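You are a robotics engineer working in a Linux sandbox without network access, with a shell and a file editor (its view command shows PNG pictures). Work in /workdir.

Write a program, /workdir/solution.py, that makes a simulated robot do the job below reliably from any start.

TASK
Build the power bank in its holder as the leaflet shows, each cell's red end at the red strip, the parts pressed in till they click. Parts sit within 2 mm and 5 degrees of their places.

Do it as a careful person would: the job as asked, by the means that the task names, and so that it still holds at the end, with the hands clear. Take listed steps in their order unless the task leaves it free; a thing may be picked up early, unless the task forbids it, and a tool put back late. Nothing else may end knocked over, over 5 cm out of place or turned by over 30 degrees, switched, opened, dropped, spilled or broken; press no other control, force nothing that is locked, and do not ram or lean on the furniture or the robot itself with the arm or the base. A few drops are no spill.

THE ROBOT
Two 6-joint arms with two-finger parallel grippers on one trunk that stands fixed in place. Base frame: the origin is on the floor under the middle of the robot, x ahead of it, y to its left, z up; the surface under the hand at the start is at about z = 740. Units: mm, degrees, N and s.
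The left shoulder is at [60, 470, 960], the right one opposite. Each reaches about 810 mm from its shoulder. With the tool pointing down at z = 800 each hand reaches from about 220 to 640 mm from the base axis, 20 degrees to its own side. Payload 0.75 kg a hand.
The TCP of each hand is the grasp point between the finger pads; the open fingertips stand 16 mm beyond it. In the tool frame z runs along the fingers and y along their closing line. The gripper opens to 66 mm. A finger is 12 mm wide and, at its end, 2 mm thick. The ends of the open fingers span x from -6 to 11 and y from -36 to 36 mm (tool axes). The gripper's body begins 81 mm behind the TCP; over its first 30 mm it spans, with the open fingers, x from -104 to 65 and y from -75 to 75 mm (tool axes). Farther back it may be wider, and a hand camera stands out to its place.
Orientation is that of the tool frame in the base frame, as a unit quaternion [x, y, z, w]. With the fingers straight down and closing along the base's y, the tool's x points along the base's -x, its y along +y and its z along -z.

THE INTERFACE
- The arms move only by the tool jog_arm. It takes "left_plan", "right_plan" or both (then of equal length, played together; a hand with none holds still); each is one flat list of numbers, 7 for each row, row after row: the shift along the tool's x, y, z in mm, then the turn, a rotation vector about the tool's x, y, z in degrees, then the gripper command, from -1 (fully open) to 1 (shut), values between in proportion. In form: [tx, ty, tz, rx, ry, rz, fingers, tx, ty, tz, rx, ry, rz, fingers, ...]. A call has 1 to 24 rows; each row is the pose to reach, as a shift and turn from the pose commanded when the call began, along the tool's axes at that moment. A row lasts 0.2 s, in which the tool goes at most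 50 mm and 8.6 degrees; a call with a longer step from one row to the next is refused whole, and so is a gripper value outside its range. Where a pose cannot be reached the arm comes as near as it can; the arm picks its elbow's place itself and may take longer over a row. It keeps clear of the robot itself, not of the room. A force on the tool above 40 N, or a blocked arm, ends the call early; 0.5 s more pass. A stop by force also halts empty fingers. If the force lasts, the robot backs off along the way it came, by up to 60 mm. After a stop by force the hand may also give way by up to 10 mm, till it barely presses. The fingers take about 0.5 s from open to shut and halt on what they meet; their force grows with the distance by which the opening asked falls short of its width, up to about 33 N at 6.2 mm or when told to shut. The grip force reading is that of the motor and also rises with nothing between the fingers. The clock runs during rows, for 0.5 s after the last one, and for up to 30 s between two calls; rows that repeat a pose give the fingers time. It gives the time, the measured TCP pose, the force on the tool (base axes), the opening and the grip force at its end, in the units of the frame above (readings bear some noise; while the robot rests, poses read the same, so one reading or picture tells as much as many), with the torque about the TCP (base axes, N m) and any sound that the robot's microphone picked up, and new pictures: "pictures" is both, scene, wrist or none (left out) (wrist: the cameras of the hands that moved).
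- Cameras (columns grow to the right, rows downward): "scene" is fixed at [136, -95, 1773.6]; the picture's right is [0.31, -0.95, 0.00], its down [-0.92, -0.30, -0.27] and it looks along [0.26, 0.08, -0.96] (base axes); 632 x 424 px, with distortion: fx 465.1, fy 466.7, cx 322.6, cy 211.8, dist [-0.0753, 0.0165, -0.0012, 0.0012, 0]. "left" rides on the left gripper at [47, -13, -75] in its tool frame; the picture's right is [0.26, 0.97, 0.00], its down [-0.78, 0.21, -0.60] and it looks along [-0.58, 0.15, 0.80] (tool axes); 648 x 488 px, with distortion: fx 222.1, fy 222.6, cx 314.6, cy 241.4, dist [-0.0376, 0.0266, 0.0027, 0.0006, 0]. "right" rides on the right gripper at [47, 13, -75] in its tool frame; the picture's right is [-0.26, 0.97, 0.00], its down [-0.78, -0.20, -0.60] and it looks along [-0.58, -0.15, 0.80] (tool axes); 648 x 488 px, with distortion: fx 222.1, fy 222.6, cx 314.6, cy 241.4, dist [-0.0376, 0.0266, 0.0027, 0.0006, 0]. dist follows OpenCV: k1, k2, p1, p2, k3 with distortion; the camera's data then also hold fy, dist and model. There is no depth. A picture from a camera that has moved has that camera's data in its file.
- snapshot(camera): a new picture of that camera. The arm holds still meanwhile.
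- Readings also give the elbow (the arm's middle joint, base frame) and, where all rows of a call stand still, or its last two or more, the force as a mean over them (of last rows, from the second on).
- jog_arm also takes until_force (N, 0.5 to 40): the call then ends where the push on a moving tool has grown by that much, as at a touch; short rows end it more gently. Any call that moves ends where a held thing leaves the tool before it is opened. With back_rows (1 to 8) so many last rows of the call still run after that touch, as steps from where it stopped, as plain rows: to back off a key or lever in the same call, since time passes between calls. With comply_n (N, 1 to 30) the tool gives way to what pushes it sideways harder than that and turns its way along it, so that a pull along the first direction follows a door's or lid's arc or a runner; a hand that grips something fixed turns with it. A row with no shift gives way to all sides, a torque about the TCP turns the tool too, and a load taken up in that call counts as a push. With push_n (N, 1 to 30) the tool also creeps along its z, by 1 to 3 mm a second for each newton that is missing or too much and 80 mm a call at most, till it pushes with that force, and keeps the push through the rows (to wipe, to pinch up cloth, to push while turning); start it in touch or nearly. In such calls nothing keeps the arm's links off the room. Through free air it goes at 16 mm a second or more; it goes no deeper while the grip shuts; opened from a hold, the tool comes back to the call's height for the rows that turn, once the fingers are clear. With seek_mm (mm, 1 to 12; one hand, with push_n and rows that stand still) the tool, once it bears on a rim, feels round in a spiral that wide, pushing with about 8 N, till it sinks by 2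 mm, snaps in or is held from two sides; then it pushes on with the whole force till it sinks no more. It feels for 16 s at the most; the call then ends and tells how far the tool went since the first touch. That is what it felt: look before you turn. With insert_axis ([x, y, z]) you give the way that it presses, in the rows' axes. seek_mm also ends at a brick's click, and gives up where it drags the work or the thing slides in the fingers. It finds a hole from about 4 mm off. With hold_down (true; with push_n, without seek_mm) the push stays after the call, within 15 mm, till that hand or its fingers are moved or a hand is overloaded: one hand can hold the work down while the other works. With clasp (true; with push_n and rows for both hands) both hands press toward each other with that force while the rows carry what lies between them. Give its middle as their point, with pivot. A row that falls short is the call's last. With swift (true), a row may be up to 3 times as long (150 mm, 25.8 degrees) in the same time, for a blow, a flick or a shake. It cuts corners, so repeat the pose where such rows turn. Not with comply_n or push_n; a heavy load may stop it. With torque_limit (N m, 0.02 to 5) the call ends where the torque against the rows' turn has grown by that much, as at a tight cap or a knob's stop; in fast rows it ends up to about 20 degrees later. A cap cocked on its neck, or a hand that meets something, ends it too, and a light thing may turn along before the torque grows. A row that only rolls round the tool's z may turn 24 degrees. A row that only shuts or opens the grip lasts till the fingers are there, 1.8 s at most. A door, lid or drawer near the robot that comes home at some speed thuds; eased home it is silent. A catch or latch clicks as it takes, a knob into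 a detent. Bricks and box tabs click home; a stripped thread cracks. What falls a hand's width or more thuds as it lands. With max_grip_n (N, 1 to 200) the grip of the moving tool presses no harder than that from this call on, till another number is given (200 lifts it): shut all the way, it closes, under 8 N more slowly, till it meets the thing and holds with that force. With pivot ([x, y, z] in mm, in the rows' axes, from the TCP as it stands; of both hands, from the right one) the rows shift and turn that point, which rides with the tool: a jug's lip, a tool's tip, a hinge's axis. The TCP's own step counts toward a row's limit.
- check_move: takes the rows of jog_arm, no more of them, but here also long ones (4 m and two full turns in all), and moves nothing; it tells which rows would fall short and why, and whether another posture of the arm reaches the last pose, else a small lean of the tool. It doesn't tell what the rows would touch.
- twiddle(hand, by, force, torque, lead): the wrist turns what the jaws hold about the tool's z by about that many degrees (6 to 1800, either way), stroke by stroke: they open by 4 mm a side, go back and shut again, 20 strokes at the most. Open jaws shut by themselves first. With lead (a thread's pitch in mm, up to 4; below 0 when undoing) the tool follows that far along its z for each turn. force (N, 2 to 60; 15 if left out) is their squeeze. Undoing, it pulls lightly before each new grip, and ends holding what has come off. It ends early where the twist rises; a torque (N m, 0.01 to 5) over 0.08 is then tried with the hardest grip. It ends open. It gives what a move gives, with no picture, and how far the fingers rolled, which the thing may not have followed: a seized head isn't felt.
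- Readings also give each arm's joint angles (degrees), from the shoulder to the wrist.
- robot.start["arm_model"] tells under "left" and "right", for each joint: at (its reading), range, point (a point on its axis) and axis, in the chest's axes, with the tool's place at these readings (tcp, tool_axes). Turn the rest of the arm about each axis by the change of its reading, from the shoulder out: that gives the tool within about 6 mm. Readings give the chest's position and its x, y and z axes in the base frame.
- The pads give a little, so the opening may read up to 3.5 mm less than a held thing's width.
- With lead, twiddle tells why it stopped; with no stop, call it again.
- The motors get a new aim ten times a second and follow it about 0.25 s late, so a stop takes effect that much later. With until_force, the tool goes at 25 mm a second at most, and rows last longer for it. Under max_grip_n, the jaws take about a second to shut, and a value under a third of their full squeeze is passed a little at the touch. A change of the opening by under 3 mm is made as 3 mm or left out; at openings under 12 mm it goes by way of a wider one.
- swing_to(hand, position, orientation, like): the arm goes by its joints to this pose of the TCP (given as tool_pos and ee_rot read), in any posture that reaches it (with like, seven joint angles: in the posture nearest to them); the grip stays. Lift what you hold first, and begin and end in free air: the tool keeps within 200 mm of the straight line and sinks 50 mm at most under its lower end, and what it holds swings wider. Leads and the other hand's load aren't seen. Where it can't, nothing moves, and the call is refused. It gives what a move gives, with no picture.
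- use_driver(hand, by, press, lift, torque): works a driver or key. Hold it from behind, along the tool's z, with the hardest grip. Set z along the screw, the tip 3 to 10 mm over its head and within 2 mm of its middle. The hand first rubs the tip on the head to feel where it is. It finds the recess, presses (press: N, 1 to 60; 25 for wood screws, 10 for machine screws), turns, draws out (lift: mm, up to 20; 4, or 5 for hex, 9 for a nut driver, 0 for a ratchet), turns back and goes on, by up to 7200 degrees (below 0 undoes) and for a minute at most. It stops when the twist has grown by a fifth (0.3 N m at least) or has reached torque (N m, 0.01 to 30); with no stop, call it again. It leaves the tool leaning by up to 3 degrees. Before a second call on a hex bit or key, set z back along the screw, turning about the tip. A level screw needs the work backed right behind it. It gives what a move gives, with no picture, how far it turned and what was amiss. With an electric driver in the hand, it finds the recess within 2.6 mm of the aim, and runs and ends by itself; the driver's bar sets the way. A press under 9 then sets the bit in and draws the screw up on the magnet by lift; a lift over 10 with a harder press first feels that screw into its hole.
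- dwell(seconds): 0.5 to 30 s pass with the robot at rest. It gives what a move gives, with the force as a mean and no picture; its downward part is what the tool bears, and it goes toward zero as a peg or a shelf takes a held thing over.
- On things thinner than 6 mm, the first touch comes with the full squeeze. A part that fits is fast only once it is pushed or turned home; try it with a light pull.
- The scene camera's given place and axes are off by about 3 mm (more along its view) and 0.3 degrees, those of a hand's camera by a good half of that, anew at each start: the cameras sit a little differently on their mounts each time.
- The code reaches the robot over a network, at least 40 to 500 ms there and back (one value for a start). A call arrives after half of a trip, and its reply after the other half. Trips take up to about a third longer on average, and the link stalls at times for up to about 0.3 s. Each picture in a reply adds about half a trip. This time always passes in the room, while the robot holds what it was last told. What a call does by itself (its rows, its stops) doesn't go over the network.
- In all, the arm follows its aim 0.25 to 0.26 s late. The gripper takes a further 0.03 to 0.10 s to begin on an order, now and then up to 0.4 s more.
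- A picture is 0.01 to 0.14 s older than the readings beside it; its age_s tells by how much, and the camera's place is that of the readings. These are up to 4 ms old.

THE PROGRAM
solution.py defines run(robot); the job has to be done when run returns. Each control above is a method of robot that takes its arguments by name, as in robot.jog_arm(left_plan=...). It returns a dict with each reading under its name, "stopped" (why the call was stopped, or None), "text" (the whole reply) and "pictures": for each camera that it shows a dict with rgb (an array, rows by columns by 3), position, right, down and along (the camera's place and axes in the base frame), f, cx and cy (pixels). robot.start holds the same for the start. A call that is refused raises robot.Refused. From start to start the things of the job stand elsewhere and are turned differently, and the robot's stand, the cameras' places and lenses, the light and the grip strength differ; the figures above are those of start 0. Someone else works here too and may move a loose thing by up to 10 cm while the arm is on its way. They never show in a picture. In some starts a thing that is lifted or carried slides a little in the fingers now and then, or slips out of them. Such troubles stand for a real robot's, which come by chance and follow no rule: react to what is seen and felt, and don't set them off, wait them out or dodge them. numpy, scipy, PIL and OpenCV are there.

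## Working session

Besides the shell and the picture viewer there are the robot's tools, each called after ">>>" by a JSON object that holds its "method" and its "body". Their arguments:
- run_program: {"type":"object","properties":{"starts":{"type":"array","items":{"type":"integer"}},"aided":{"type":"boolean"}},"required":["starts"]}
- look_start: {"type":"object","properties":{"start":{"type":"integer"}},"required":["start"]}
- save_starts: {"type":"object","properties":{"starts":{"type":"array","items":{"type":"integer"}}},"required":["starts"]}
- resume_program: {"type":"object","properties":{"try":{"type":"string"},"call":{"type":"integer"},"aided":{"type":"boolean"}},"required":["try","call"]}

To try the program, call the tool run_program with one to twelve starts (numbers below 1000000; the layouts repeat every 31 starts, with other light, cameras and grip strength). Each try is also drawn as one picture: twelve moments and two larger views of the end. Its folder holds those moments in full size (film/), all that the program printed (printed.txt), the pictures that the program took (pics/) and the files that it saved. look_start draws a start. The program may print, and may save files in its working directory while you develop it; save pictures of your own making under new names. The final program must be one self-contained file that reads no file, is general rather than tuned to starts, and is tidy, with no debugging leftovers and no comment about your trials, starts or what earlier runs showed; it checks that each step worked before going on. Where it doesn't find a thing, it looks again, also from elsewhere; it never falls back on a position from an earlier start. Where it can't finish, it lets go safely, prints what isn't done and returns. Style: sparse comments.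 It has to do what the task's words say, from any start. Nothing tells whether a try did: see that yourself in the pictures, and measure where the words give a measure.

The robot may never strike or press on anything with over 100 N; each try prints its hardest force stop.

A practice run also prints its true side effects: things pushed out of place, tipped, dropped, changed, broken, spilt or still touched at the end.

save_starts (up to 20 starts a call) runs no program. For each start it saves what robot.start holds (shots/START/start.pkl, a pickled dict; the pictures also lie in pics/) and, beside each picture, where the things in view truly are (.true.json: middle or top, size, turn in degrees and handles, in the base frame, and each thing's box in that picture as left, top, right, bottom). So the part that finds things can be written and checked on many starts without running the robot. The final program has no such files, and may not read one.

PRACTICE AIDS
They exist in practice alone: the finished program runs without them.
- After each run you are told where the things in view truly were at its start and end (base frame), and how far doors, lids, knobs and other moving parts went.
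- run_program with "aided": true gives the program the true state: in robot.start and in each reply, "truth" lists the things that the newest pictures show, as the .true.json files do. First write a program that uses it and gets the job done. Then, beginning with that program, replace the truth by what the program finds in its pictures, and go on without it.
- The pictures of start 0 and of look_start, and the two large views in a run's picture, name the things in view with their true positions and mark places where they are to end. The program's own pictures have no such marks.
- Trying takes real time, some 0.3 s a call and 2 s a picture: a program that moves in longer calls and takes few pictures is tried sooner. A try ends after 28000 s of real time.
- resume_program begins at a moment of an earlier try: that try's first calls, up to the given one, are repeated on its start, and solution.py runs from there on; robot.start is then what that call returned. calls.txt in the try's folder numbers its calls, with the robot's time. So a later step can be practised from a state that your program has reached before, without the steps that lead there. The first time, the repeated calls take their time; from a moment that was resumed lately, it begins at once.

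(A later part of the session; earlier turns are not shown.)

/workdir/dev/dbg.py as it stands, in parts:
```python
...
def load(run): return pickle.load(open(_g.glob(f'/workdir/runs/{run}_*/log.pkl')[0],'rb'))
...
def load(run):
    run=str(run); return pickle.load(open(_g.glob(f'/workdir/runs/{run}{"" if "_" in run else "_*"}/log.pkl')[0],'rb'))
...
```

```bash
cd /workdir && cat src/e_parts.py src/f_bench.py
```

```text
# ---------------------------------------------------------------- the parts: their places and the ways to hold them

def grasps(close, width, tips, tilts, rise=5, cost=0.0):
    """Tool poses in a part's frame that pinch along an axis, tilted about it, with their widths and costs."""
    found = []
    for tip, tilt, flip in itertools.product(np.reshape(tips, (-1, 3)), tilts, SIDES):
        z = turn(close * tilt) @ -Z
        R = np.c_[np.cross(close * flip, z), close * flip, z]
        found.append((pose(tip + Z * rise * abs(np.sin(np.radians(tilt))) - R @ TIP, R), width, cost + abs(tip[0]) / 60))
    return found


def small_grasps(close, width, height):
    tilts = [0, 12, 24, 36, 42, 48, 54, 66, 78, 90]
    return [g for sign in SIDES for tilt in tilts[sign < 0:]
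            for g in grasps(close, width, Z * height + turn(close * sign * tilt) @ Z * 1.2 * (tilt > 20), [sign * tilt], 0)]


TILTS = np.arange(-48, 49, 8)
UPRIGHT, ON_FACE, ON_SIDE, UPSIDE_DOWN = (pose(rotation=turn(v)) for v in (0 * X, 90 * X, 90 * Y, 180 * X))
HALF_TURN = [UPRIGHT, flat(0, 0, 0, 180)]


class Kind:
    """A sort of thing: how it looks and may lie, the turns that leave it the same, and the ways to hold it."""

    def __init__(self, name, colour, lies=(UPRIGHT,), symmetries=(UPRIGHT,), grips=(), rests=0, drop=1, count=1, turn=180):
        self.name, self.shape, self.count, self.turn = name, SHAPES[name], count, turn
        self.step = np.clip(np.sort(self.shape.high - self.shape.low)[1] / 4, 3, 14)
        self.marks, self.sketch = Marks(self.shape, colour, 140, 1.5 + self.step / 3), Marks(self.shape, colour, 30, 1.5 + self.step)
        self.lies, self.symmetries, self.rests, self.drop = np.array(lies), np.array(symmetries), lies[:rests], drop
        self.grips, self.widths, self.costs = (np.array([g[k] for g in grips]) for k in range(3))
        self.axis = {'cell': X, 'button': Z}.get(name)

    def likes(self, T, other):
        """The pose that looks the same as T and is turned least from another."""
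        options = T @ self.symmetries
        if self.axis is not None:
            options = [S @ pose(rotation=turn(self.axis * twist_about(inv(S) @ other, self.axis))) for S in options]
        return min(options, key=lambda S: gap(S, other)[1])


def twist_about(T, axis):
    q = Rotation.from_matrix(T[:3, :3]).as_quat()
    return wrap(2 * np.degrees(np.arctan2(q[:3] @ axis, q[3])))


def plate(name, colour, thickness, places):
    return Kind(name, colour, (UPRIGHT, ON_FACE), HALF_TURN, grasps(Y, thickness, [(x, 0, 10.5) for x in places], TILTS), drop=3, turn=90)


KINDS = {kind.name: kind for kind in (
    Kind('holder', AMBER, turn=30), Kind('long tray', PALE, turn=45), Kind('short tray', PALE, turn=60), Kind('lid', STEEL),
    Kind('charger', GREEN, grips=grasps(X, 34.1, (0, -7.5, 5), TILTS), rests=1),
    Kind('cell', MINT, symmetries=[pose(rotation=turn(X * a)) for a in (0, -10, 10, -20, 20, -30, 30)],
         grips=grasps(Y, 18, [(x, 0, -3) for x in (-12, 0, 12)], TILTS, 4), rests=1, drop=10, count=6),
    plate('red strip', RED, 2, (-56, -30, -15, 0, 15, 30, 56)), plate('white strip', WHITE, 2, (-56, -30, -15, 0, 15, 30, 56)),
    plate('guard', BLUE, 3, (-23, -12, 0, 12, 23)),
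    Kind('torch', YELLOW, (UPRIGHT, ON_SIDE, ON_FACE, UPSIDE_DOWN), HALF_TURN, small_grasps(X, 10, 7) + small_grasps(Y, 12, 7), 3),
    Kind('button', ORANGE, (UPRIGHT, ON_FACE),
         [flat(0, 0, 0, yaw) @ end for yaw in range(0, 360, 15) for end in (UPRIGHT, shifted(UPSIDE_DOWN, 17 * Z))], small_grasps(X, 9, 8.5), 2),
    Kind('gauge', WHITE, (UPRIGHT, ON_FACE, ON_SIDE, UPSIDE_DOWN), HALF_TURN, small_grasps(X, 26, 8) + small_grasps(Y, 11, 8), 2))}
LEVELS = {SHAPES['long tray']: [6], SHAPES['short tray']: [6, 15], SHAPES['lid']: [13], SHAPES['shell']: [FLOOR, 26]}
BOARD = flat(0, POCKET, FLOOR, 0)
STEPS = [('charger', BOARD)] + [(name, BOARD @ flat(*SOCKETS[name][:2], 2.5, 0)) for name in ('torch', 'gauge', 'button')] + \
        [('guard', flat(0, SLOT, FLOOR, 0)), ('red strip', flat(34.1, 20.7, FLOOR, 90)), ('white strip', flat(-34.1, 20.7, FLOOR, 90))] + \
        [('cell', flat(0, y, FLOOR + 9, 0)) for y in BAYS[::-1]] + [('lid', flat(0, 0, 25.4, 0))]


class Part(Body):
    def __init__(self, name, T):
        super().__init__(SHAPES[name], T)
        self.name, self.kind, self.seated, self.score = name, KINDS[name], False, 0

    @property
    def foot(self):
        return apply(self.T, self.shape.points)[:, 2].min()


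def resting(shape, T, level):
    """The pose raised or lowered till the shape stands on a level."""
    return shifted(T, Z * (level - apply(T, shape.points)[:, 2].min()))


# ---------------------------------------------------------------- finding things in pictures

def borne(points, supports, level):
    """Which of the points have something right under them at a level, and room above."""
    def distances(z):
        p = np.c_[points, np.full(len(points), z)]
        return np.min([np.full(len(p), z - TABLE)] + [b.shape.distances(apply(inv(b.T), p)) for b in supports], 0)
    return (distances(level) < 3) & (distances(level + 3) > -2)


def candidates(kind, lies, views, supports, region, limit):
    """Rough poses at which a thing's colours agree with the views, the best first."""
    shape, marks, step, poses = kind.shape, kind.marks, kind.step, []
    yaws = np.linspace(-180, 180, int(np.clip(6 * shape.radius / step, 12, 60)), endpoint=False)
    turns = np.array([flat(0, 0, 0, yaw) for yaw in yaws if abs(yaw) <= kind.turn])
    pixels = [np.argwhere(v.likeness(marks.colours[0])[::2, ::2] > 0.5)[:, ::-1] * 2 for v in views]
    levels = {TABLE} | {round(b.T[2, 3] + h) for b in supports for h in LEVELS.get(b.shape, [])}
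    for lie, level in itertools.product(lies, levels):
        T = resting(shape, lie, level + 20 * (kind.name == 'lid'))
        middle = apply(T, shape.middle)
        seeds = np.vstack([np.zeros((0, 3))] + [v.on_level(p, middle[2]) for v, p in zip(views, pixels) if len(p)])
        seeds = np.rint(seeds[region(seeds), :2] / step).astype(int)
        votes = np.zeros((512, 512), np.float32)
        np.add.at(votes, tuple(seeds.T + 200), 1)
        votes = cv2.blur(votes, (9, 9) if kind.name == 'holder' else (3, 3))
        seeds = np.argwhere(votes > 0.15)
        seeds = (seeds[np.argsort(-votes[tuple(seeds.T)])] - 200) * step
        seeds = seeds[borne(seeds, supports, level)][:1500]
        found = np.tile(turns @ shifted(T, -middle * (1, 1, 0)), (len(seeds), 1, 1, 1))
        found[..., :2, 3] += seeds[:, None]
        poses.append(found.reshape(-1, 4, 4))
    poses, rng = np.concatenate(poses), np.random.default_rng(0)
    for body, u in itertools.product(supports, (-0.7, 0, 0.7)):
        spine = apply(inv(body.T), apply(poses, shape.middle + X * u * shape.high[0]))
        near = np.flatnonzero(((spine > body.shape.low - 5) & (spine < body.shape.high + 5)).all(1))
        poses = np.delete(poses, near[body.shape.distances(spine[near]) < min(shape.high - shape.middle) - 5], 0)
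    for pattern in (kind.sketch, marks):
        poses = poses[np.argsort(-pattern.agreement(poses, views)[0])[:1500]]
    poses = distinct(kind, poses, 3 * limit + 6)
    for size in (0.7, 0.5, 0.35, 0.2) if len(poses) else ():
        steps = rng.normal(size=(50, 4)) * size * (step, step, 2.5, yaws[1] - yaws[0]) * (np.arange(50) > 0)[:, None]
        slides = rng.normal(size=50) * size * shape.high[0] / 7 * (np.arange(50) % 2)
        tried = np.array([[shifted(turned(T, Z * s[3], apply(T, shape.middle)), s[:3] + T[:3, 0] * (1, 1, 0) * slide)
                           for s, slide in zip(steps, slides)] for T in poses])
        score = marks.agreement(tried.reshape(-1, 4, 4), views)[0].reshape(len(poses), -1)
        poses = tried[np.arange(len(poses)), score.argmax(1)][np.argsort(-score.max(1))]
    return distinct(kind, poses, limit)


def distinct(kind, poses, limit):
    """The first of the poses that differ from one another."""
    kept = []
    while len(poses) and len(kept) < limit:
        kept.append(poses[0])
        near = norm(apply(poses, kind.shape.middle) - apply(poses[0], kind.shape.middle)) < max(6, kind.shape.radius / 3)
        same = (poses[0] @ kind.symmetries)[:, None, :3, :3]
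        alike = (poses[:, :3, :3] * same).sum((2, 3)).max(0) > 1 + 2 * np.cos(np.radians(30))
        poses = poses[~(near & alike)]
    return np.array(kept)


def refine(part, views, others, size=3.0, reaches=(10, 5, 3)):
    """Fits a lying thing in several views, as the last of them sees it, and gives it a score."""
    lean = 2 * size if part.shape.radius < 40 or 'strip' in part.name else size / 4
    axes = np.diag([lean, lean, min(3 * size, 60 * size / part.shape.radius)])
    if part.kind.axis is not None:
        along = part.T[:3, :3] @ part.kind.axis
        axes = axes - np.outer(axes @ along, along)
    for body in others:
        body.fitted = False
    part.fitted = True
    seeing = [v for v in views if part.kind.marks.agreement(part.T[None], [v])[1][0] > 0.15]
    starts = [v.T for v in seeing]
    Fit([(v, [part] + others) for v in seeing],
        [freedom([part], part.middle, size, axes)] + [freedom([v], v.T[:3, 3], 0.002 * norm(v.T[:3, 3] - part.middle), 0.1) for v in seeing], reaches, 250)
    part.score = part.kind.marks.agreement(part.T[None], views)[0][0] + share(part) / 2
    if seeing:
        part.T = starts[-1] @ inv(seeing[-1].T) @ part.T
    for view, T in zip(seeing, starts):
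        view.T = T


def search(name, views, others, region, wanted=1, lies=None, hints=()):
    """The likeliest places of a kind of thing, fitted and scored, the best first."""
    kind = KINDS[name]
    for view in views:
        view.cover(others)
    found = [Part(name, T) for T in [*hints, *candidates(kind, kind.lies if lies is None else lies, views, others, region, wanted + 2)]]
    for k, part in enumerate(found):
        refine(part, views, others)
        part.score += 0.3 * (k < len(hints))
    return sorted((p for p in found if p.score > 0.5 and share(p) > 0.25), key=lambda p: -p.score)


# ---------------------------------------------------------------- the bench: what is where, and moving about

PARK = np.array([0, -10, 115, 0, 65, 0.0])
DOWN = np.diag([-1.0, 1, -1])
BEHIND = Shape([Solid([(x + 0.4 * z, y, z) for x in (215, 400) for y in (-600, 900) for z in (0, 300)], PALE, True)], 400)
STANCES = np.array([turn(Z * swing) @ turn(-Y * tilt) @ DOWN @ turn(Z * roll)
                    for swing in (0, -30, 30, -60, 60) for tilt in range(0, 55, 9) for roll in range(0, 360, 15)])
BESIDE = Shape([box(-300, 215, 530, 900, 0, 90, PALE, True)], 400)


def strain(q):
    """How awkward a posture is; endless where the joints do not allow it."""
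    cost = (np.maximum(42 - q[..., 2], 0) / 10) ** 2 + (np.maximum(28 - q[..., 4], 0) / 8) ** 2 + \
        (np.maximum(q[..., 1] - 62, 0) / 4) ** 2 + (np.maximum(np.abs(q[..., 5]) - 158, 0) / 8) ** 2 + (q[..., 3] / 70) ** 2
    return np.where(((q > LOWEST) & (q < HIGHEST)).all(-1), cost, np.inf)


def pointed(arm, tip, tilt, roll=0.0, swing=0.0):
    """The tool with its tips at a point, leaning away from the shoulder."""
    R = turn(Z * (heading(np.asarray(tip) - arm.shoulder) + swing)) @ turn(-Y * tilt) @ DOWN @ turn(Z * (roll + swing))
    return pose(tip - R @ TIP, R)


def lowest(bodies):
    return min(apply(b.T, b.shape.points)[:, 2].min() for b in bodies)


class Bench:
    def __init__(self, robot):
        self.robot, self.arms = robot, [Arm(robot, 'left'), Arm(robot, 'right')]
        self.holder, self.shell = (Body(SHAPES[name], flat(520, 0, TABLE, 0)) for name in ('holder', 'shell'))
        self.parts, self.sightings = [], []

    def other(self, arm):
        return self.arms[arm is self.arms[0]]

    def named(self, name):
        return next((p for p in self.parts if p.name == name), None)

    def things(self, but=None):
        return [self.holder, self.shell] + [p for p in self.parts if p is not but and all(p is not arm.held for arm in self.arms)]

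    def obstacles(self, but=None):
        return self.things(but) + [Body(BEHIND, self.holder.T), Body(BESIDE, self.holder.T)]

    def loaded(self, arm, T):
        return hand(T, max(arm.opening, arm.grip)) + ([Body(arm.held.shape, T @ arm.hold)] if arm.held else [])

    def way(self, arm, q):
        """A joint path to q that arches over what is in between."""
        around = self.obstacles() + self.loaded(self.other(arm), self.other(arm).tool)

        def room(posture):
            bodies = self.loaded(arm, arm.tool_at(posture))
            return min(clearance(bodies, around, 20), lowest(bodies) - TABLE - 14)
        ends = room(arm.q) - 2, room(q) - 2
        far, angle = gap(arm.tool, arm.tool_at(q))
        u = np.linspace(0, 1, int(max(far / 30, angle / 6, np.abs(q - arm.q).max() / 6)) + 4)[1:]
        u = (u + u * u * (3 - 2 * u)) / 2
        need = np.minimum(18, np.minimum(ends[0] + 2 * far * u, ends[1] + 2 * far * (1 - u)))
        best = None
        for lift, fold in ((0, 0), (3, 0), (6, 0), (10, 4), (15, 10), (22, 20), (32, 30)):
            path = arm.q + np.outer(u, q - arm.q) + np.outer(np.sin(np.pi * u).clip(0) ** 0.7, (0, -lift - fold / 2, fold, 0, 0, 0))
            worst = min(room(p) - n for p, n in zip(path, need))
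            if best is None or worst > best[0]:
                best = worst, path
            if worst >= 0:
                break
        return best[1]

    def travel(self, arm, goal, pictures='none'):
        q = arm.joints_for(goal) if np.ndim(goal) == 2 else goal
        if not np.isfinite(strain(q)):
            raise Setback('a pose is out of reach')
        return move({arm: self.way(arm, q)}, pictures, wait=2)

    def park(self, arm):
        q = np.r_[PARK[:5], np.clip(arm.q[5], -150, 150)]
        if np.abs(q - arm.q).max() > 5:
            self.travel(arm, q)

    def viewpoint(self, arm, target, distance, direction=-Z):
        """A posture in which the camera sees a point clear of the fingers, looking about along a direction."""
        R = turn(Z * heading(target - arm.shoulder)) @ STANCES
        rays = R @ arm.mount[:3, :3] @ unit(np.array([0, -0.4, 1]))
        T = np.tile(np.eye(4), (len(R), 1, 1))
        T[:, :3, :3], T[:, :3, 3] = R, target - rays * distance - R @ arm.mount[:3, 3]
        q = arm.joints_for(T)
        cost = strain(q) + (norm(rays - unit(direction)) / 0.25) ** 2 + np.abs(q - arm.q).max(1) / 100
        for k in np.argsort(cost)[:40]:
            bodies = hand(T[k], arm.grip)
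            if np.isfinite(cost[k]) and lowest(bodies) > TABLE + 22 and clearance(bodies, self.obstacles(), 11) > 10:
                return q[k]
        raise Setback('no posture gives a view')

    def view(self, arm):
        if arm.side not in arm.reply.get('pictures', {}):
            arm.reply = dict(arm.reply, pictures=self.robot.snapshot(camera=arm.side)['pictures'])
        view = View(arm.reply['pictures'][arm.side], arm.camera_at(arm.q), arm.gain, hand(arm.tool, arm.opening)[:2])
        arm.gain = view.gain
        return view

    def look(self, arm, target, distance, direction=-Z):
        q = self.viewpoint(arm, np.array(target, float), distance, direction)
        self.park(self.other(arm))
        self.travel(arm, q, 'wrist')
        return self.view(arm)

    def scene(self, fitted):
        """All things, with only the given ones fitted."""
        for arm in self.arms:
            if arm.held:
                arm.held.T = arm.tool @ arm.hold
        bodies = [self.holder, self.shell] + self.parts
        for body in bodies:
            body.fitted = body in fitted
        return bodies

    # ------------------------------------------------------------ calibration

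    def find_mount(self, arm):
        """Finds the camera's place on the hand from the outlines of the fingers."""
        views = []
        for arm.grip in (24, 45, OPEN):
            send({arm: [arm.aim] * 3}, 'wrist')
            views.append(View(arm.reply['pictures'][arm.side], arm.mount, fingers=hand(np.eye(4), arm.opening, True)[:2]))
        Fit([(view, []) for view in views], [freedom(views, arm.mount[:3, 3], 2, 0.2)], (12, 5, 3))
        arm.mount = views[0].T

    def find_holder(self):
        for arm, y in itertools.product(self.arms, (0, 120, -120)):
            view = self.look(arm, (490, y, TABLE), 290)
            view.cover([])
            kind = KINDS['holder']
            for T in candidates(kind, kind.lies, [view], [], lambda p: norm(p[:, :2] - (500, 0)) < 300, 3):
                self.holder.T = self.shell.T = flat(*T[:2, 3], TABLE, heading(T[:3, 0]))
                if self.sight(arm, True):
                    return self.calibrate()
        raise GiveUp('the holder was not found')

    def sight(self, arm, rough=False):
        """Fits the holder in the arm's picture, to learn from it where the arm truly is."""
        view, self.shell.T = self.view(arm), self.holder.T
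        size, reaches = ((12, 4), (40, 16, 6, 3)) if rough else ((2.5, 0.8), (12, 5, 3))
        fit = Fit([(view, self.scene([self.holder, self.shell]))],
                  [freedom([view] + view.fingers, arm.tip, *size), freedom([self.shell], self.shell.middle, (0.4, 0.4, 0), (0, 0, 0.2))], reaches)
        if share(self.holder) < 0.45 or self.holder.support + self.shell.support < 300:
            return False
        doubt = fit.doubt(view, self.holder.middle) + np.diag([0.3] * 3 + [0.15] * 3) ** 2
        self.sightings.append((arm, arm.q, inv(view.T) @ self.holder.T, np.linalg.inv(np.linalg.cholesky(doubt))))
        return True

    def calibrate(self):
        """Adjusts the arms' errors and the holder's place to all sightings of the holder."""
        count, start = len(ERROR_SIZES), self.holder.T
        groups = [[np.array(column) for column in zip(*(s[1:] for s in self.sightings if s[0] is arm))] for arm in self.arms]

        def holder_at(x):
            return start @ flat(30 * x[-3], 30 * x[-2], 0, 5 * x[-1])

        def misses(x):
            found = [x]
            for k, (arm, group) in enumerate(zip(self.arms, groups)):
                if group:
                    q, relative, weight = group
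                    E = arm.camera_at(q, x[k * count:(k + 1) * count] * ERROR_SIZES) @ relative @ inv(holder_at(x))
                    miss = np.c_[apply(E, self.holder.middle) - self.holder.middle, turn_of(E)]
                    found.append((weight @ miss[..., None]).ravel())
            return np.concatenate(found)
        x = np.r_[np.concatenate([arm.error / ERROR_SIZES for arm in self.arms]), 0, 0, 0]
        for _ in range(3):
            r = misses(x)
            J = np.array([(misses(x + 1e-3 * d) - r) / 1e-3 for d in np.eye(len(x))]).T
            w = np.where(np.arange(len(r)) < len(x), 1, (1 + (r / 4) ** 2) ** -0.25)
            x = x - np.linalg.lstsq(J * w[:, None], r * w, rcond=None)[0]
        for k, arm in enumerate(self.arms):
            arm.error = x[k * count:(k + 1) * count] * ERROR_SIZES
        self.holder.T = self.shell.T = holder_at(x)

    def tour(self, arm):
        """Looks at the holder in several postures."""
        self.park(self.other(arm))
        stops = (-150, 0, 130), (-90, 30, 90), (-30, -30, 110), (30, 25, 90), (90, -30, 80), (150, 10, 100)
        for roll, swing, height in stops[::1 if arm.q[5] < 0 else -1]:
            tip = self.holder.middle + Z * (height - 15) - unit(self.holder.middle - arm.shoulder) * (1, 1, 0) * (20 + 60 * (abs(roll) < 60))
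            options = np.array([arm.joints_for(pointed(arm, tip, tilt, roll, swing * s)) for tilt in range(10, 55, 5) for s in (1, 0.5, 0)])
            cost = strain(options) + np.arange(len(options)) * 0.1 + np.arange(len(options)) % 3
            if np.isfinite(cost.min()):
                self.travel(arm, options[cost.argmin()], 'wrist')
                if self.sight(arm, sum(s[0] is arm for s in self.sightings) < 3):
                    self.calibrate()

    # ------------------------------------------------------------ keeping track of the loose things

    def region(self, name):
        """Where on the table a kind of thing is looked for; the neighbour's kit and the leaflet lie beyond."""
        x, y = self.holder.T[:2, 3]
        return lambda p: (p[:, 0] > 240) & (p[:, 0] < x + 210) & (p[:, 1] > y - 470) & (p[:, 1] < y + (540 if name == 'cell' else 345))

    def take_stock(self, views):
        """Checks the known things against the views and looks in them for the missing ones."""
        for part in [p for p in self.things()[2:] if not p.seated]:
            others, T = self.things(part), part.T
            for view in views:
                view.cover(others)
            if part.kind.marks.agreement(T[None], views)[1][0] > 0.5:
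                refine(part, views, others, 2)
                if part.score < 0.35:
                    self.parts.remove(part)
        for name, kind in list(KINDS.items())[1:]:
            wanted, tray = kind.count - sum(p.name == name for p in self.parts), self.named('long tray')
            if wanted:
                hints = [tray.T @ flat(72, 0, 6, 90)] if tray and name == 'white strip' else []  # it shows little against its tray
                for part in search(name, views, self.things(), self.region(name), wanted, kind.lies[:2], hints):
                    if wanted and clearance([part], [b for b in self.things() if b.shape not in LEVELS or b.shape.radius < 110], 1) > -5:
                        self.parts.append(part)
                        wanted -= 1

    def survey(self, slant=(0, 0)):
        views = []
        for arm in self.arms:
            for x, y in ((110, 40), (90, 230), (-120, 260), (-140, 40)):
                views.append(self.look(arm, self.holder.T[:3, 3] + (x, y * arm.sign, 0), 230, np.r_[slant, -1]))
        self.take_stock(views)
```

```bash
cd /workdir && cat src/g_plan.py src/h_hands.py dev/build.py dev/pre.py dev/rec.py dev/dbg.py
```

```text
# ---------------------------------------------------------------- planning how a part gets to its place

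LEG = 6.0


class Step:
    """One arm with one grip, and the pose of the part at which it is taken or left."""

    def __init__(self, what, arm, grip, width, T, taker=None):
        self.what, self.arm, self.grip, self.width, self.T, self.taker = what, arm, grip, width, T, taker


class Planner:
    """Finds the cheapest chain of grips, with rests on the lid and handovers in the air, from a part to its place."""

    def __init__(self, bench, part, seat):
        self.bench, self.part, kind = bench, part, part.kind
        self.grips, self.widths, own = kind.grips, kind.widths, kind.costs
        self.bearer = next((arm for arm in bench.arms if arm.held is part), None)
        if self.bearer:
            self.grips, self.widths, own = np.r_[self.grips, [inv(self.bearer.hold)]], np.r_[self.widths, self.bearer.width], np.r_[own, 0]
        lid = next(p for p in bench.parts if p.name == 'lid')
        yaws = range(0, 360, 20)
        rests = [resting(part.shape, lid.T @ flat(0, y, 0, yaw) @ rest, lid.T[2, 3] + 13) for y in (-30, 15, 55) for rest in kind.rests
                 for yaw in (yaws[:1] if part.name == 'button' and rest[2, 2] > 0.5 else yaws)
                 if part.name != 'cell' or abs(np.sin(np.radians(yaw))) < 0.7]
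        self.poses = np.array([part.T, seat] + rests)[:, None] @ kind.symmetries
        floors = np.array([part.foot, TABLE] + [lid.T[2, 3] + 13] * len(rests))
        self.cost = np.stack([self.effort(arm, self.poses[:, :, None] @ self.grips, floors[:, None, None]) for arm in bench.arms], 2)
        self.cost[1] *= 2
        self.cost += own
        self.checked, self.hop = {}, np.full((2, len(own), len(own)), np.inf)
        if kind.shape.radius > 30:
            self.airs = np.array([flat(x, y, 850, yaw) for x in (370, 430) for y in (-70, 0, 70) for yaw in range(0, 360, 30)])
            self.air = np.array([self.effort(arm, self.airs[:, None] @ self.grips, TABLE) for arm in bench.arms])
            reach = np.array([np.concatenate([apply(b.T, b.shape.points)[:, 0] for b in hand(g, 20)]) for g in self.grips])
            apart = reach.min(1)[:, None] - reach.max(1)
            hop = (self.air[0][:, :, None] + self.air[1][:, None]).min(0) + np.where(np.maximum(apart, apart.T) > 10, LEG, np.inf)
            self.hop = np.array([hop, hop.T])

    def effort(self, arm, tools, floor):
        """The cost of each pose of the tool, as far as that can be told without looking at the things around it."""
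        up = tools[..., 2, :]
        tips = np.min([up[..., :3] @ (x, 0, 16) for x in (-2.2, 7.7)], 0) + up[..., 3] - np.abs(up[..., 1]) * (self.widths / 2 + 6)
        palm = (up[..., :3] @ PALM.points.T).min(-1) + up[..., 3]
        ok = (tips > floor + 0.7) & (palm > TABLE + 16) & (up[..., 2] < -0.5)
        T, cost = tools[ok], np.full(ok.shape, np.inf)
        tilt = np.degrees(np.arccos(-T[:, 2, 2].clip(-1, 1)))
        slant = np.degrees(np.arccos(T[:, 2, :3] @ unit(arm.mount[:3, 3] - TIP)))
        cost[ok] = np.maximum(strain(arm.joints_for(T)), strain(arm.joints_for(shifted(T, Z * 15)))) + \
            (tilt / 36) ** 2 + (slant / 55) ** 2 + (T[:, 2, 1] / 0.25) ** 2 + np.maximum(TABLE + 30 - palm[ok], 0) / 8
        return cost

    def fits(self, k, s, a, g):
        """Checks a grip against the things around a pose and adds the cost of a tight fit; false if that is news."""
        if (k, s, g) in self.checked:
            return True
        T, around = self.poses[k, s] @ self.grips[g], self.bench.obstacles(self.part)
        if k == 1:
            drop = drop_for(self.bench, self.part, T, self.widths[g])
            extra = np.inf if drop is None else drop / 4
        else:
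            bodies = [hand(shifted(T, Z * up), self.widths[g] + 9) for up in (0, 12)]
            room = min(min(clearance(b[:2], around), clearance(b[2:], around, 10) - 4) for b in bodies)
            extra = np.inf if room < 0.5 else (6 - room) ** 2 / 6
        self.checked[k, s, g] = extra
        self.cost[k, s, :, g] += extra
        return extra < 0.3

    def plan(self):
        """The steps to the part's place, or None."""
        while True:
            cost = self.cost.min(1)
            holding = [cost[1]]
            for _ in range(3):
                lying = (cost[2:] + holding[-1]).min((1, 2), initial=np.inf)
                rested = (cost[2:] + lying[:, None, None] + LEG).min(0, initial=np.inf)
                holding.append(np.minimum.reduce([cost[1], rested, (self.hop + holding[-1][::-1, None]).min(2)]))
            steps, uses = [], []

            def use(what, k, a, g):
                s = self.cost[k, :, a, g].argmin()
                uses.append((k, s, a, g))
                steps.append(Step(what, self.bench.arms[a], self.grips[g], self.widths[g], self.poses[k, s]))

            def take(k, then):
                a, g = np.unravel_index((cost[k] + then).argmin(), then.shape)
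                use('pick', k, a, g)
                return a, g
            a, g = (self.bench.arms.index(self.bearer), len(self.grips) - 1) if self.bearer else take(0, holding[-1])
            if not np.isfinite(holding[-1][a, g] + (0 if self.bearer else cost[0, a, g])):
                return None
            for then in holding[-2::-1]:
                rested = cost[2:, a, g] + (cost[2:] + then).min((1, 2), initial=np.inf) + LEG
                passed = self.hop[a, g] + then[1 - a]
                if cost[1, a, g] <= min(rested.min(initial=np.inf), passed.min()):
                    break
                if rested.min(initial=np.inf) < passed.min():
                    use('rest', rested.argmin() + 2, a, g)
                    a, g = take(rested.argmin() + 2, then)
                else:
                    h = passed.argmin()
                    T = self.airs[(self.air[a, :, g] + self.air[1 - a, :, h]).argmin()]
                    taker = Step('take', self.bench.arms[1 - a], self.grips[h], self.widths[h], T)
                    steps.append(Step('pass', self.bench.arms[a], self.grips[g], self.widths[g], T, taker))
                    a, g = 1 - a, h
            use('seat', 1, a, g)
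            if all([self.fits(*u) for u in uses]):
                return steps


def drop_for(bench, part, T, width):
    """How far above its place a part has to be let go for the fingers to have room."""
    around = bench.obstacles(part)
    for drop in np.arange(0, part.kind.drop + 0.1, 1.0):
        bodies = hand(shifted(T, Z * drop), width + 2)
        if clearance(bodies[:2], around, 2) > 0.3 and clearance(bodies[2:], around) > 4:
            return drop
    return None


# ---------------------------------------------------------------- taking and leaving parts

def hover(arm, T, height):
    """Joint angles above a pose, drawn in toward the shoulder where the arm would be too straight."""
    inward = unit((arm.shoulder - T[:3, 3]) * (1, 1, 0))
    q = arm.joints_for(np.array([shifted(T, Z * height + inward * d) for d in range(0, 60, 3)]))
    return q[(strain(q) + np.arange(len(q)) * 0.5).argmin()]


def settle_at(arm, T, within=0.8, tries=3):
    for _ in range(tries):
        if norm(arm.tip - apply(T, TIP)) < within:
            break
        move({arm: arm.joints_for(T)})


def squeeze(arm, grip, pictures='none', **options):
    arm.grip = grip
    return send({arm: [arm.aim] * 3}, pictures, **options)


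def find_hold(bench, arm, loose=1.0):
    """Fits the held part in the hand's picture; false if it is not seen there."""
    view, part, T = bench.view(arm), arm.held, arm.tool
    axes = T[:3, :3].T
    Fit([(view, bench.scene(arm, [part]))],
        [freedom([part], arm.tip, axes * np.array([[1.5 * loose], [0.3], [1.5 * loose]]), axes * np.array([[1], [3 * loose], [1]]))], (12, 5, 3))
    arm.hold = inv(T) @ part.T
    return share(part) > 0.4
"""python dev/build.py [extra dev files...]: concatenates src/ and the extras into solution.py"""
import glob,sys
open('/workdir/solution.py','w').write(''.join(open(f).read() for f in sorted(glob.glob('/workdir/src/*.py'))+sys.argv[1:]))
import glob as _g
for _f in sorted(_g.glob('/workdir/src/*.py'))+['/workdir/dev/dbg.py']: exec(compile(open(_f).read(),_f,'exec'))


import pickle, time, os
np.set_printoptions(precision=2, suppress=True, linewidth=200)
LOG = []
class Rec:
    def __init__(s, r): s.r = r; s.start = r.start; s.Refused = r.Refused; LOG.append(('start', {}, r.start))
    def __getattr__(s, n):
        def f(**k):
            x = getattr(s.r, n)(**k); LOG.append((n, k, x)); return x
        return f
def dump(**k): pickle.dump(dict(k, log=LOG), open('log.pkl', 'wb'))
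def save(b, name):
    """state for resume_program"""
    rs = [a.robot for a in b.arms], b.robot
    for a in b.arms: a.robot = None
    b.robot = None
    st = dict(holder=b.holder.T, shell=b.shell.T, sight=[(s[0].side, *s[1:]) for s in b.sightings], parts=[(p.name, p.T, p.seated) for p in b.parts],
              arms=[dict({k: v for k, v in a.__dict__.items() if k not in ('reply', 'robot', 'held')}, held=b.parts.index(a.held) if a.held else None) for a in b.arms])
    b.robot = rs[1]
    for a in b.arms: a.robot = rs[1]
    pickle.dump(st, open(name + '.pkl', 'wb')); print('saved', name, 'at call', sum(n not in ('start',) for n, _, _ in LOG), 't', b.arms[0].reply['t'], b.arms[1].reply['t'])
def restore(b, st):
    b.holder.T = st['holder']; b.shell.T = st.get('shell', st['holder']); b.sightings = [(b.arms[s[0] == 'right'], *s[1:]) for s in st['sight']]
    b.parts = [Part(n, T) for n, T, _ in st['parts']]
    for p, (_, _, s) in zip(b.parts, st['parts']): p.seated = s
    for a, d in zip(b.arms, st['arms']): a.__dict__.update(d); a.held = None if d['held'] is None else b.parts[d['held']]
import sys,pickle,time; sys.path.insert(0,'/workdir/dev')
from mont import mont
import numpy as np, cv2
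np.set_printoptions(precision=2,suppress=True,linewidth=200)
def overlay(view,bodies,scale=2,crop=None,gam=.7,m=None):
    im=(255*(view.rgb.clip(0,255)/255.)**gam).astype(np.uint8)
    im=cv2.resize(im,None,fx=scale,fy=scale,interpolation=cv2.INTER_CUBIC)
    if m is None: m=view.edge_points(bodies,3000); good=np.ones(len(m['n']),bool)
    else: good=m['good']
    px=(view.pixels(m['n'])+.5)*scale-.5
    for p,g in zip(px,good): cv2.circle(im,tuple(int(round(v*16)) for v in p),8,(255,255,0) if g else (255,0,255),-1,cv2.LINE_8,4)
    if crop is not None:
        c,w,h=crop; c=view.project(c)*scale; x=int(np.clip(c[0]-w/2,0,im.shape[1]-w)); y=int(np.clip(c[1]-h/2,0,im.shape[0]-h)); im=im[y:y+h,x:x+w]
    return im
def paramfit(build,p,keys,fits,pick,prior=2.0):
    """one Gauss-Newton step on shape parameters with the fits' freedoms eliminated; build(p)->list of shapes, pick(body)->index or None"""
    base=build(p); D=[]
    for k in keys:
        q=type(p)(p); q[k]+=1e-3; D.append([(a.points-b.points)/1e-3 for a,b in zip(build(q),base)])
    H=np.eye(len(keys))/prior**2; g=np.zeros(len(keys))
    for fit in fits:
        Js,Ks,r,w=[],[],[],[]
        for m in fit.matches:
            K=np.zeros((len(m['J']),len(keys)))
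            for b,body in enumerate(m['bodies']):
                j=pick(body)
                if j is None: continue
                i=m['body']==b; s=body.shape; e=m['edge'][i]; u=(s.span[e,0]+(s.span[e,1]-s.span[e,0])*m['u'][i])[:,None]
                for k in range(len(keys)):
                    d=D[k][j][s.ends[e,0]]*(1-u)+D[k][j][s.ends[e,1]]*u
                    K[i,k]=((d@body.T[:3,:3].T)*m['pull'][i]).sum(1)
            ww=m['quality']*np.exp(-.5*(m['miss']/1.0)**2); t=ww.sum(1)
            Js.append(m['J']);Ks.append(K);r.append((ww*m['miss']).sum(1)/(t+1e-9));w.append(m['weight']*t/(t+.15))
        if not Js: continue
        J,K,r,w=map(np.concatenate,(Js,Ks,r,w))
        A=(J.T*w)@J+np.eye(J.shape[1]); B=(J.T*w)@K
        H+=(K.T*w)@K-B.T@np.linalg.solve(A,B); g+=(K.T*w)@r-B.T@np.linalg.solve(A,(J.T*w)@r-fit.theta)
    d=np.linalg.solve(H,g)
    for k,v in zip(keys,d): p[k]=float(p[k]+v)
    return dict(zip(keys,np.sqrt(np.diag(np.linalg.inv(H)))))
def show(p,sd=None): print(','.join(f'{k}={v:.2f}'+(f'[{sd[k]:.1f}]' if sd and sd.get(k,0)>.1 else '') for k,v in p.items()))
def crop(view,c,half,scale,gam=.8):
    p=view.project(np.array(c,float)); M=np.array([[-scale,0,(p[0]+half)*scale],[0,-scale,(p[1]+half)*scale]])
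    return cv2.warpAffine((255*(view.rgb.clip(0,255)/255.)**gam).astype(np.uint8),M,(int(2*half*scale),)*2,flags=cv2.INTER_CUBIC)
class P(dict):
    __getattr__=dict.__getitem__
def load(run): return pickle.load(open(_g.glob(f'/workdir/runs/{run}_*/log.pkl')[0],'rb'))
def arm_of(reply,side):
    class R: start=reply
    return Arm(R,side)
def replay_aims(D,side):
    """yields (index,name,q before,q,aim,previous row's aim)"""
    A=arm_of(D['log'][0][2],side); T=linkage(A.shoulder,A.q)[2]
    for i,(n,k,r) in enumerate(D['log']):
        if n=='swing_to' and k['hand']==side: prev=T; T=pose(k['position'],Rotation.from_quat(k['orientation']).as_matrix())
        elif n=='jog_arm' and side+'_plan' in k:
            rows=np.reshape(k[side+'_plan'],(-1,7)); Ts=[T]+[T@pose(x[:3],turn(x[3:6])) for x in rows]; T=Ts[-1]
            prev=next((t for t in Ts[::-1] if max(gap(t,T))>1e-3),T)
        else: continue
        q0=A.q; A.read(r); yield i,n,q0,A.q,angles(A.shoulder,T),angles(A.shoulder,prev)
        if r['stopped']: T=linkage(A.shoulder,A.q)[2]
def bench_of(D,run,name):
    exec(open('/workdir/dev/rec.py').read(),globals())
    b=Bench(type('R',(),dict(start=D['log'][0][2]))); restore(b,pickle.load(open(_g.glob(f'/workdir/runs/{run}_*/{name}.pkl')[0],'rb'))); return b
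NAMES={'red contact strip':'red strip','white contact strip':'white strip','protection board':'guard','round cell':'cell','charger board':'charger','charge gauge':'gauge','power button':'button','torch module':'torch','upper shell':'lid'}
def truth(s):
    import json
    T={}
    for f in _g.glob(f'/workdir/shots/{s}/pics/*.true.json'):
        for t in json.load(open(f))['things']: T[(t['name'],tuple(t['centre']))]=t
    return list(T.values())
def parts_of(things,rng=np.random.default_rng(0)):
    out=[]
    for t in things:
        n=NAMES.get(t['name'])
        if not n: continue
        yaw=t['yaw']+(90 if n in ('cell','charger','lid','gauge','torch') else 0); T=flat(0,0,0,yaw)
        if n=='button': T=T@LYING[2]
        if n in('gauge','torch'): T=T@LYING[rng.integers(2)]
        T[:3,3]=np.array(t['centre'])-T[:3,:3]@SHAPES[n].middle
        out.append(Part(n,resting(SHAPES[n],T,max(740,t['foot_top_z'][0]))))
    return out
def load(run):
    run=str(run); return pickle.load(open(_g.glob(f'/workdir/runs/{run}{"" if "_" in run else "_*"}/log.pkl')[0],'rb'))
def bench_of(D,run,name):
    exec(open('/workdir/dev/rec.py').read(),globals())
    b=Bench(type('R',(),dict(start=D['log'][0][2],Refused=KeyError))); restore(b,pickle.load(open(_g.glob(f'/workdir/runs/{run}{"" if "_" in run else "_*"}/{name}.pkl')[0],'rb'))); return b
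def views_of(D,b,idx):
    out=[]
    for k,i in idx:
        if k=='scene': continue
        A=b.arms[k=='right']; r=D['log'][i][2]; A.read(r); v=View(r['pictures'][k],A.camera_at(A.q),fingers=hand(A.tool,A.opening)[:2]); v.side=k; out.append(v)
    return out
def ortho(v,T,hx,hy,z,s=3):
    g=np.stack(np.meshgrid(np.arange(hy,-hy,-1/s),np.arange(hx,-hx,-1/s))[::-1],-1); P=apply(T,np.concatenate([g,np.full(g.shape[:2]+(1,),z)],-1))
    return cv2.remap(v.rgb,v.project(P).astype(np.float32),None,cv2.INTER_CUBIC)
```

```bash
cd /workdir && cat dev/x.py dev/e7.py dev/e5.py dev/mont.py; ls runs | tail -12; ls runs/019_start7 | head -20; cat /tmp/a9.py; python - <<'E'
import json,glob
for f in glob.glob('/workdir/shots/7/pics/*.true.json')[:1]:
    d=json.load(open(f))
    for t in d['things']: print({k:v for k,v in t.items() if k!='box'})
E
```

```text
def tr(r, name): return [(t['centre'], t['tilt'], t['yaw']) for t in r.get('truth', []) if name in t['name']]
def extra(r): return {k: v for k, v in r.items() if k not in ('text', 'truth', 'pictures') and k[:4] not in ('left', 'righ', 'ches')}
def refit(b, arm, part, views, size=4):
    views.append((b.view(arm), b.scene(arm, [part])))
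    Fit(views, [freedom([part], part.middle, np.diag([size, size, size]), np.diag([1, 1, size * 1.5]))] + [freedom([v], v.T[:3, 3], 0.2, 0.1) for v, _ in views], (24, 8, 3))
    print('refit', part.T[:3, 3], turn_of(part.T), '%.2f' % share(part))
def rel(b, arm, seat, name='charger'):
    view = b.sight(arm); ok = find_hold(b, arm); C = view.T @ inv(arm.camera_at(arm.q))
    E = inv(seat) @ C @ arm.held.T
    print(len(LOG) - 1, 'rel', E[:3, 3], turn_of(E), '%.2f' % share(arm.held), 'hold', (inv(arm.hold) @ np.r_[TIP, 1])[:3], 'F', arm.reply[arm.side + '_wrist_force'], tr(arm.reply, name), extra(arm.reply))
    return C
def orbit(b, A, c, n, rng, dist=(70, 125), slant=(5, 55), tag=''):
    """views with the camera aimed about at c"""
    out = []; tries = 0; az0 = rng.uniform(0, 360); Q = []
    while len(Q) < n and tries < 4000:
        tries += 1
        T = pointed(A, np.zeros(3), rng.uniform(0, 45), rng.uniform(-165, 165), rng.uniform(-70, 70))
        T = turned(T, Z * (heading(c - A.shoulder) - heading(-A.shoulder)), np.zeros(3))
        cam = T @ A.mount; d = unit(cam[:3, :3] @ (rng.uniform(-.3, .3), rng.uniform(-.8, .1), 1))
        if not slant[0] < angle_between(d, -Z) < slant[1]: continue
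        T = shifted(T, c - d * rng.uniform(*dist) - cam[:3, 3]); q = A.joints_for(T)
        if strain(q) > 3 or lowest(hand(T, 66)) < 757 or clearance(hand(T, 66), b.obstacles(), 9) < 8: continue
        Q.append(q)
    Q.sort(key=lambda q: q[5] if A.q[5] < 0 else -q[5])
    for q in Q: b.travel(A, q, 'wrist'); out.append(len(LOG) - 1)
    print(tag, out); return out
def run(robot):
    robot = Rec(robot); b = Bench(robot); L, R = b.arms
    tr = {t['name']: t for t in robot.start['truth']}
    H = tr['red contact strip']['centre']; b.holder.T = b.shell.T = flat(485 if H[0] < 610 else 535, round((H[1] - 250) / 50) * 50 + 15, TABLE, 0)
    V = []
    try:
        for A in (L, R): A.swing(A.aim); b.park(A)
        robot.snapshot(camera='scene'); V.append(('scene', len(LOG) - 1))
        for A in (L, R):
            b.park(b.other(A)); b.find_mount(A); b.tour(A)
            for dx, dy in ((80, 230), (-110, 230), (-140, 40), (110, 40)):
                b.travel(A, b.viewpoint(A, b.holder.T[:3, 3] + (dx, dy * A.sign, 0), 230), 'wrist'); V.append((A.side, len(LOG) - 1))
            print(A.side, A.error[:6], b.holder.T[:3, 3], len(b.sightings))
        b.park(R); robot.snapshot(camera='scene'); V.append(('scene', len(LOG) - 1))
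        save(b, 'a')
    finally:
        dump(V=V)
def refit(b, arm, part, views, size=4):
    views.append((b.view(arm), b.scene(arm, [part])))
    Fit(views, [freedom([part], part.middle, np.diag([size, size, size]), np.diag([1, 1, size * 1.5]))] + [freedom([v], v.T[:3, 3], 0.2, 0.1) for v, _ in views], (24, 8, 3))
    print('refit', part.T[:3, 3], turn_of(part.T), '%.2f' % share(part))
def rel(b, arm, seat):
    view = b.sight(arm); ok = find_hold(b, arm); C = view.T @ inv(arm.camera_at(arm.q))
    E = inv(seat) @ C @ arm.held.T
    print(len(LOG) - 1, 'rel', E[:3, 3], turn_of(E), 'share %.2f %.2f' % (share(b.holder), share(arm.held)), 'C', apply(C, arm.tip) - arm.tip, 'hold', (inv(arm.hold) @ np.r_[TIP, 1])[:3], 'F', arm.reply[arm.side + '_wrist_force'])
    return C
def run(robot):
    robot = Rec(robot); b = Bench(robot); L, R = b.arms
    restore(b, pickle.load(open('/workdir/runs/013_start19/a.pkl', 'rb')))
    for a in b.arms: a.play = np.c_[np.zeros(6), PLAY]
    d = b.holder.T[:3, 3] - (535, -35, 740)
    part = Part('charger', shifted(flat(532, -314, 755, -15), d)); b.parts = [part, Part('lid', shifted(flat(370, -13, 760, 8), d))]
    seat = b.holder.T @ BOARD
    try:
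        st = Planner(b, part, seat).plan()[0]; A = st.arm; views = []
        b.travel(A, hover(A, part.T @ st.grip, 55), 'wrist'); refit(b, A, part, views, 6)
        move({A: A.line(shifted(part.T @ st.grip, Z * 14))}, 'wrist'); refit(b, A, part, views, 1.5)
        A.grip = st.width + 6; T = part.T @ st.grip
        move({A: A.line(shifted(T, Z * 5), 4)}); print(A.tip - apply(T, TIP))
        move({A: A.line(T, 3)}, 'wrist'); print(A.tip - apply(T, TIP)); 
        r = squeeze(A, 0, 'wrist'); print(r['text'][:10], A.opening, r[A.side + '_grip_force'], A.tip - apply(T, TIP))
        A.held, A.hold, A.width = part, inv(A.tool) @ part.T, st.width
        move({A: A.line(shifted(A.tool, Z * 25))}, 'wrist'); h = A.hold; print(find_hold(b, A), share(part), (inv(h) @ A.hold)[:3, 3], turn_of(inv(h) @ A.hold), A.opening)
        b.travel(A, hover(A, seat @ inv(A.hold), 25), 'wrist'); C = rel(b, A, seat)
        move({A: A.line(inv(C) @ shifted(seat, Z * 12) @ inv(A.hold), 4)}, 'wrist'); C = rel(b, A, seat)
        move({A: A.line(inv(C) @ shifted(seat, Z * 5) @ inv(A.hold), 3)}, 'wrist'); C = rel(b, A, seat)
        save(b, 'a')
        for z in (2, -1, -4):
            r = move({A: A.line(inv(C) @ shifted(seat, Z * z) @ inv(A.hold), 3)}, 'wrist', free=False); rel(b, A, seat); print([k for k in r if k[:4] not in ('left', 'righ', 'ches')])
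    finally:
        dump()
import cv2,numpy as np,pickle,sys
def mont(ims,cols,out,scale=1.0,flip=False,labels=None):
    o=[]
    for i,im in enumerate(ims):
        im=np.ascontiguousarray(im[::-1,::-1] if flip else im)
        im=cv2.resize(im,None,fx=scale,fy=scale,interpolation=cv2.INTER_CUBIC if scale>1 else cv2.INTER_AREA)
        if labels is not None: cv2.putText(im,str(labels[i]),(4,18),0,.6,(255,255,0),2)
        o.append(im)
    h=max(i.shape[0] for i in o); w=max(i.shape[1] for i in o)
    o=[np.pad(i,((0,h-i.shape[0]),(0,w-i.shape[1]),(0,0))) for i in o]
    while len(o)%cols: o.append(o[0]*0)
    cv2.imwrite(out,np.vstack([np.hstack(o[i:i+cols]) for i in range(0,len(o),cols)])[...,::-1])
013_start19
014_start19
015_start19
016_start19
017_start19
018_start19
019_start1
019_start18
019_start2
019_start24
019_start5
019_start7
a.pkl
calls.txt
film
film.png
log.pkl
pics
printed.txt
solution.py
exec(open('/workdir/dev/pre.py').read())
for s in map(int,sys.argv[1:]):
    D=load(f'019_start{s}'); b=bench_of(D,f'019_start{s}','a'); V=views_of(D,b,D['V'])
    H=b.holder.T[:3,3]; tr=truth(s); red=[t for t in tr if 'red con' in t['name']][0]['centre']
    d=H-(485 if red[0]<610 else 535, round((red[1]-250)/50)*50+15,740); t=time.time()
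    b.take_stock(V)
    print(s,len(b.parts),'%.0fs'%(time.time()-t),' | '.join('%s %.2f/%.2f e%.0f'%(p.name[:5],p.score,share(p),min((norm(p.middle-d-x['centre']) for x in tr if NAMES.get(x['name'],'tray') in p.name),default=-1)) for p in b.parts))
{'name': 'red contact strip', 'centre': [639.0, 203.0, 754.0], 'size': [130.0, 2.0, 17.0], 'yaw': -91.0, 'tilt': 0, 'foot_top_z': [746.0, 763.0]}
{'name': 'white contact strip', 'centre': [593.0, 204.0, 754.0], 'size': [130.0, 2.0, 17.0], 'yaw': -91.0, 'tilt': 0, 'foot_top_z': [746.0, 763.0]}
{'name': 'protection board', 'centre': [524.0, -246.0, 754.0], 'size': [60.0, 3.0, 17.0], 'yaw': -108.0, 'tilt': 0, 'foot_top_z': [746.0, 763.0]}
{'name': 'round cell', 'centre': [322.0, 182.0, 749.0], 'size': [18.0, 65.0, 18.0], 'yaw': -146.0, 'tilt': 0, 'foot_top_z': [740.0, 758.0]}
{'name': 'round cell', 'centre': [416.0, 207.0, 755.0], 'size': [18.0, 65.0, 18.0], 'yaw': 89.0, 'tilt': 3, 'foot_top_z': [746.0, 765.0]}
{'name': 'round cell', 'centre': [416.0, 124.0, 755.0], 'size': [18.0, 65.0, 18.0], 'yaw': 104.0, 'tilt': 6, 'foot_top_z': [745.0, 765.0]}
{'name': 'round cell', 'centre': [515.0, 259.0, 755.0], 'size': [18.0, 65.0, 18.0], 'yaw': -91.0, 'tilt': 3, 'foot_top_z': [746.0, 765.0]}
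{'name': 'round cell', 'centre': [514.0, 205.0, 755.0], 'size': [18.0, 65.0, 18.0], 'yaw': -91.0, 'tilt': 3, 'foot_top_z': [746.0, 765.0]}
{'name': 'round cell', 'centre': [530.0, 100.0, 752.0], 'size': [18.0, 65.0, 18.0], 'yaw': 130.0, 'tilt': 141, 'foot_top_z': [736.0, 768.0]}
{'name': 'charger board', 'centre': [473.0, -317.0, 759.0], 'size': [30.0, 66.0, 8.0], 'yaw': -111.0, 'tilt': 0, 'foot_top_z': [755.0, 763.0]}
{'name': 'charge gauge', 'centre': [505.0, -202.0, 751.0], 'size': [11.0, 26.0, 16.0], 'yaw': 168.0, 'tilt': 90, 'foot_top_z': [746.0, 757.0]}
{'name': 'power button', 'centre': [387.0, -320.0, 750.0], 'size': [9.0, 9.0, 17.0], 'yaw': -144.0, 'tilt': 90, 'foot_top_z': [746.0, 755.0]}
{'name': 'torch module', 'centre': [332.0, 20.0, 745.0], 'size': [12.0, 10.0, 14.0], 'yaw': -50.0, 'tilt': 90, 'foot_top_z': [740.0, 750.0]}
{'name': 'upper shell', 'centre': [420.0, -23.0, 767.0], 'size': [184.0, 78.0, 13.0], 'yaw': -81.0, 'tilt': 0, 'foot_top_z': [760.0, 773.0]}
{'name': 'parts board', 'centre': [445.0, -258.0, 747.0], 'size': [170.0, 200.0, 15.0], 'yaw': -108.0, 'tilt': 0, 'foot_top_z': [740.0, 755.0]}
{'name': 'lower shell', 'centre': [535.0, -35.0, 762.0], 'size': [184.0, 78.0, 12.0], 'yaw': -90.0, 'tilt': 0, 'foot_top_z': [756.0, 768.0]}
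```

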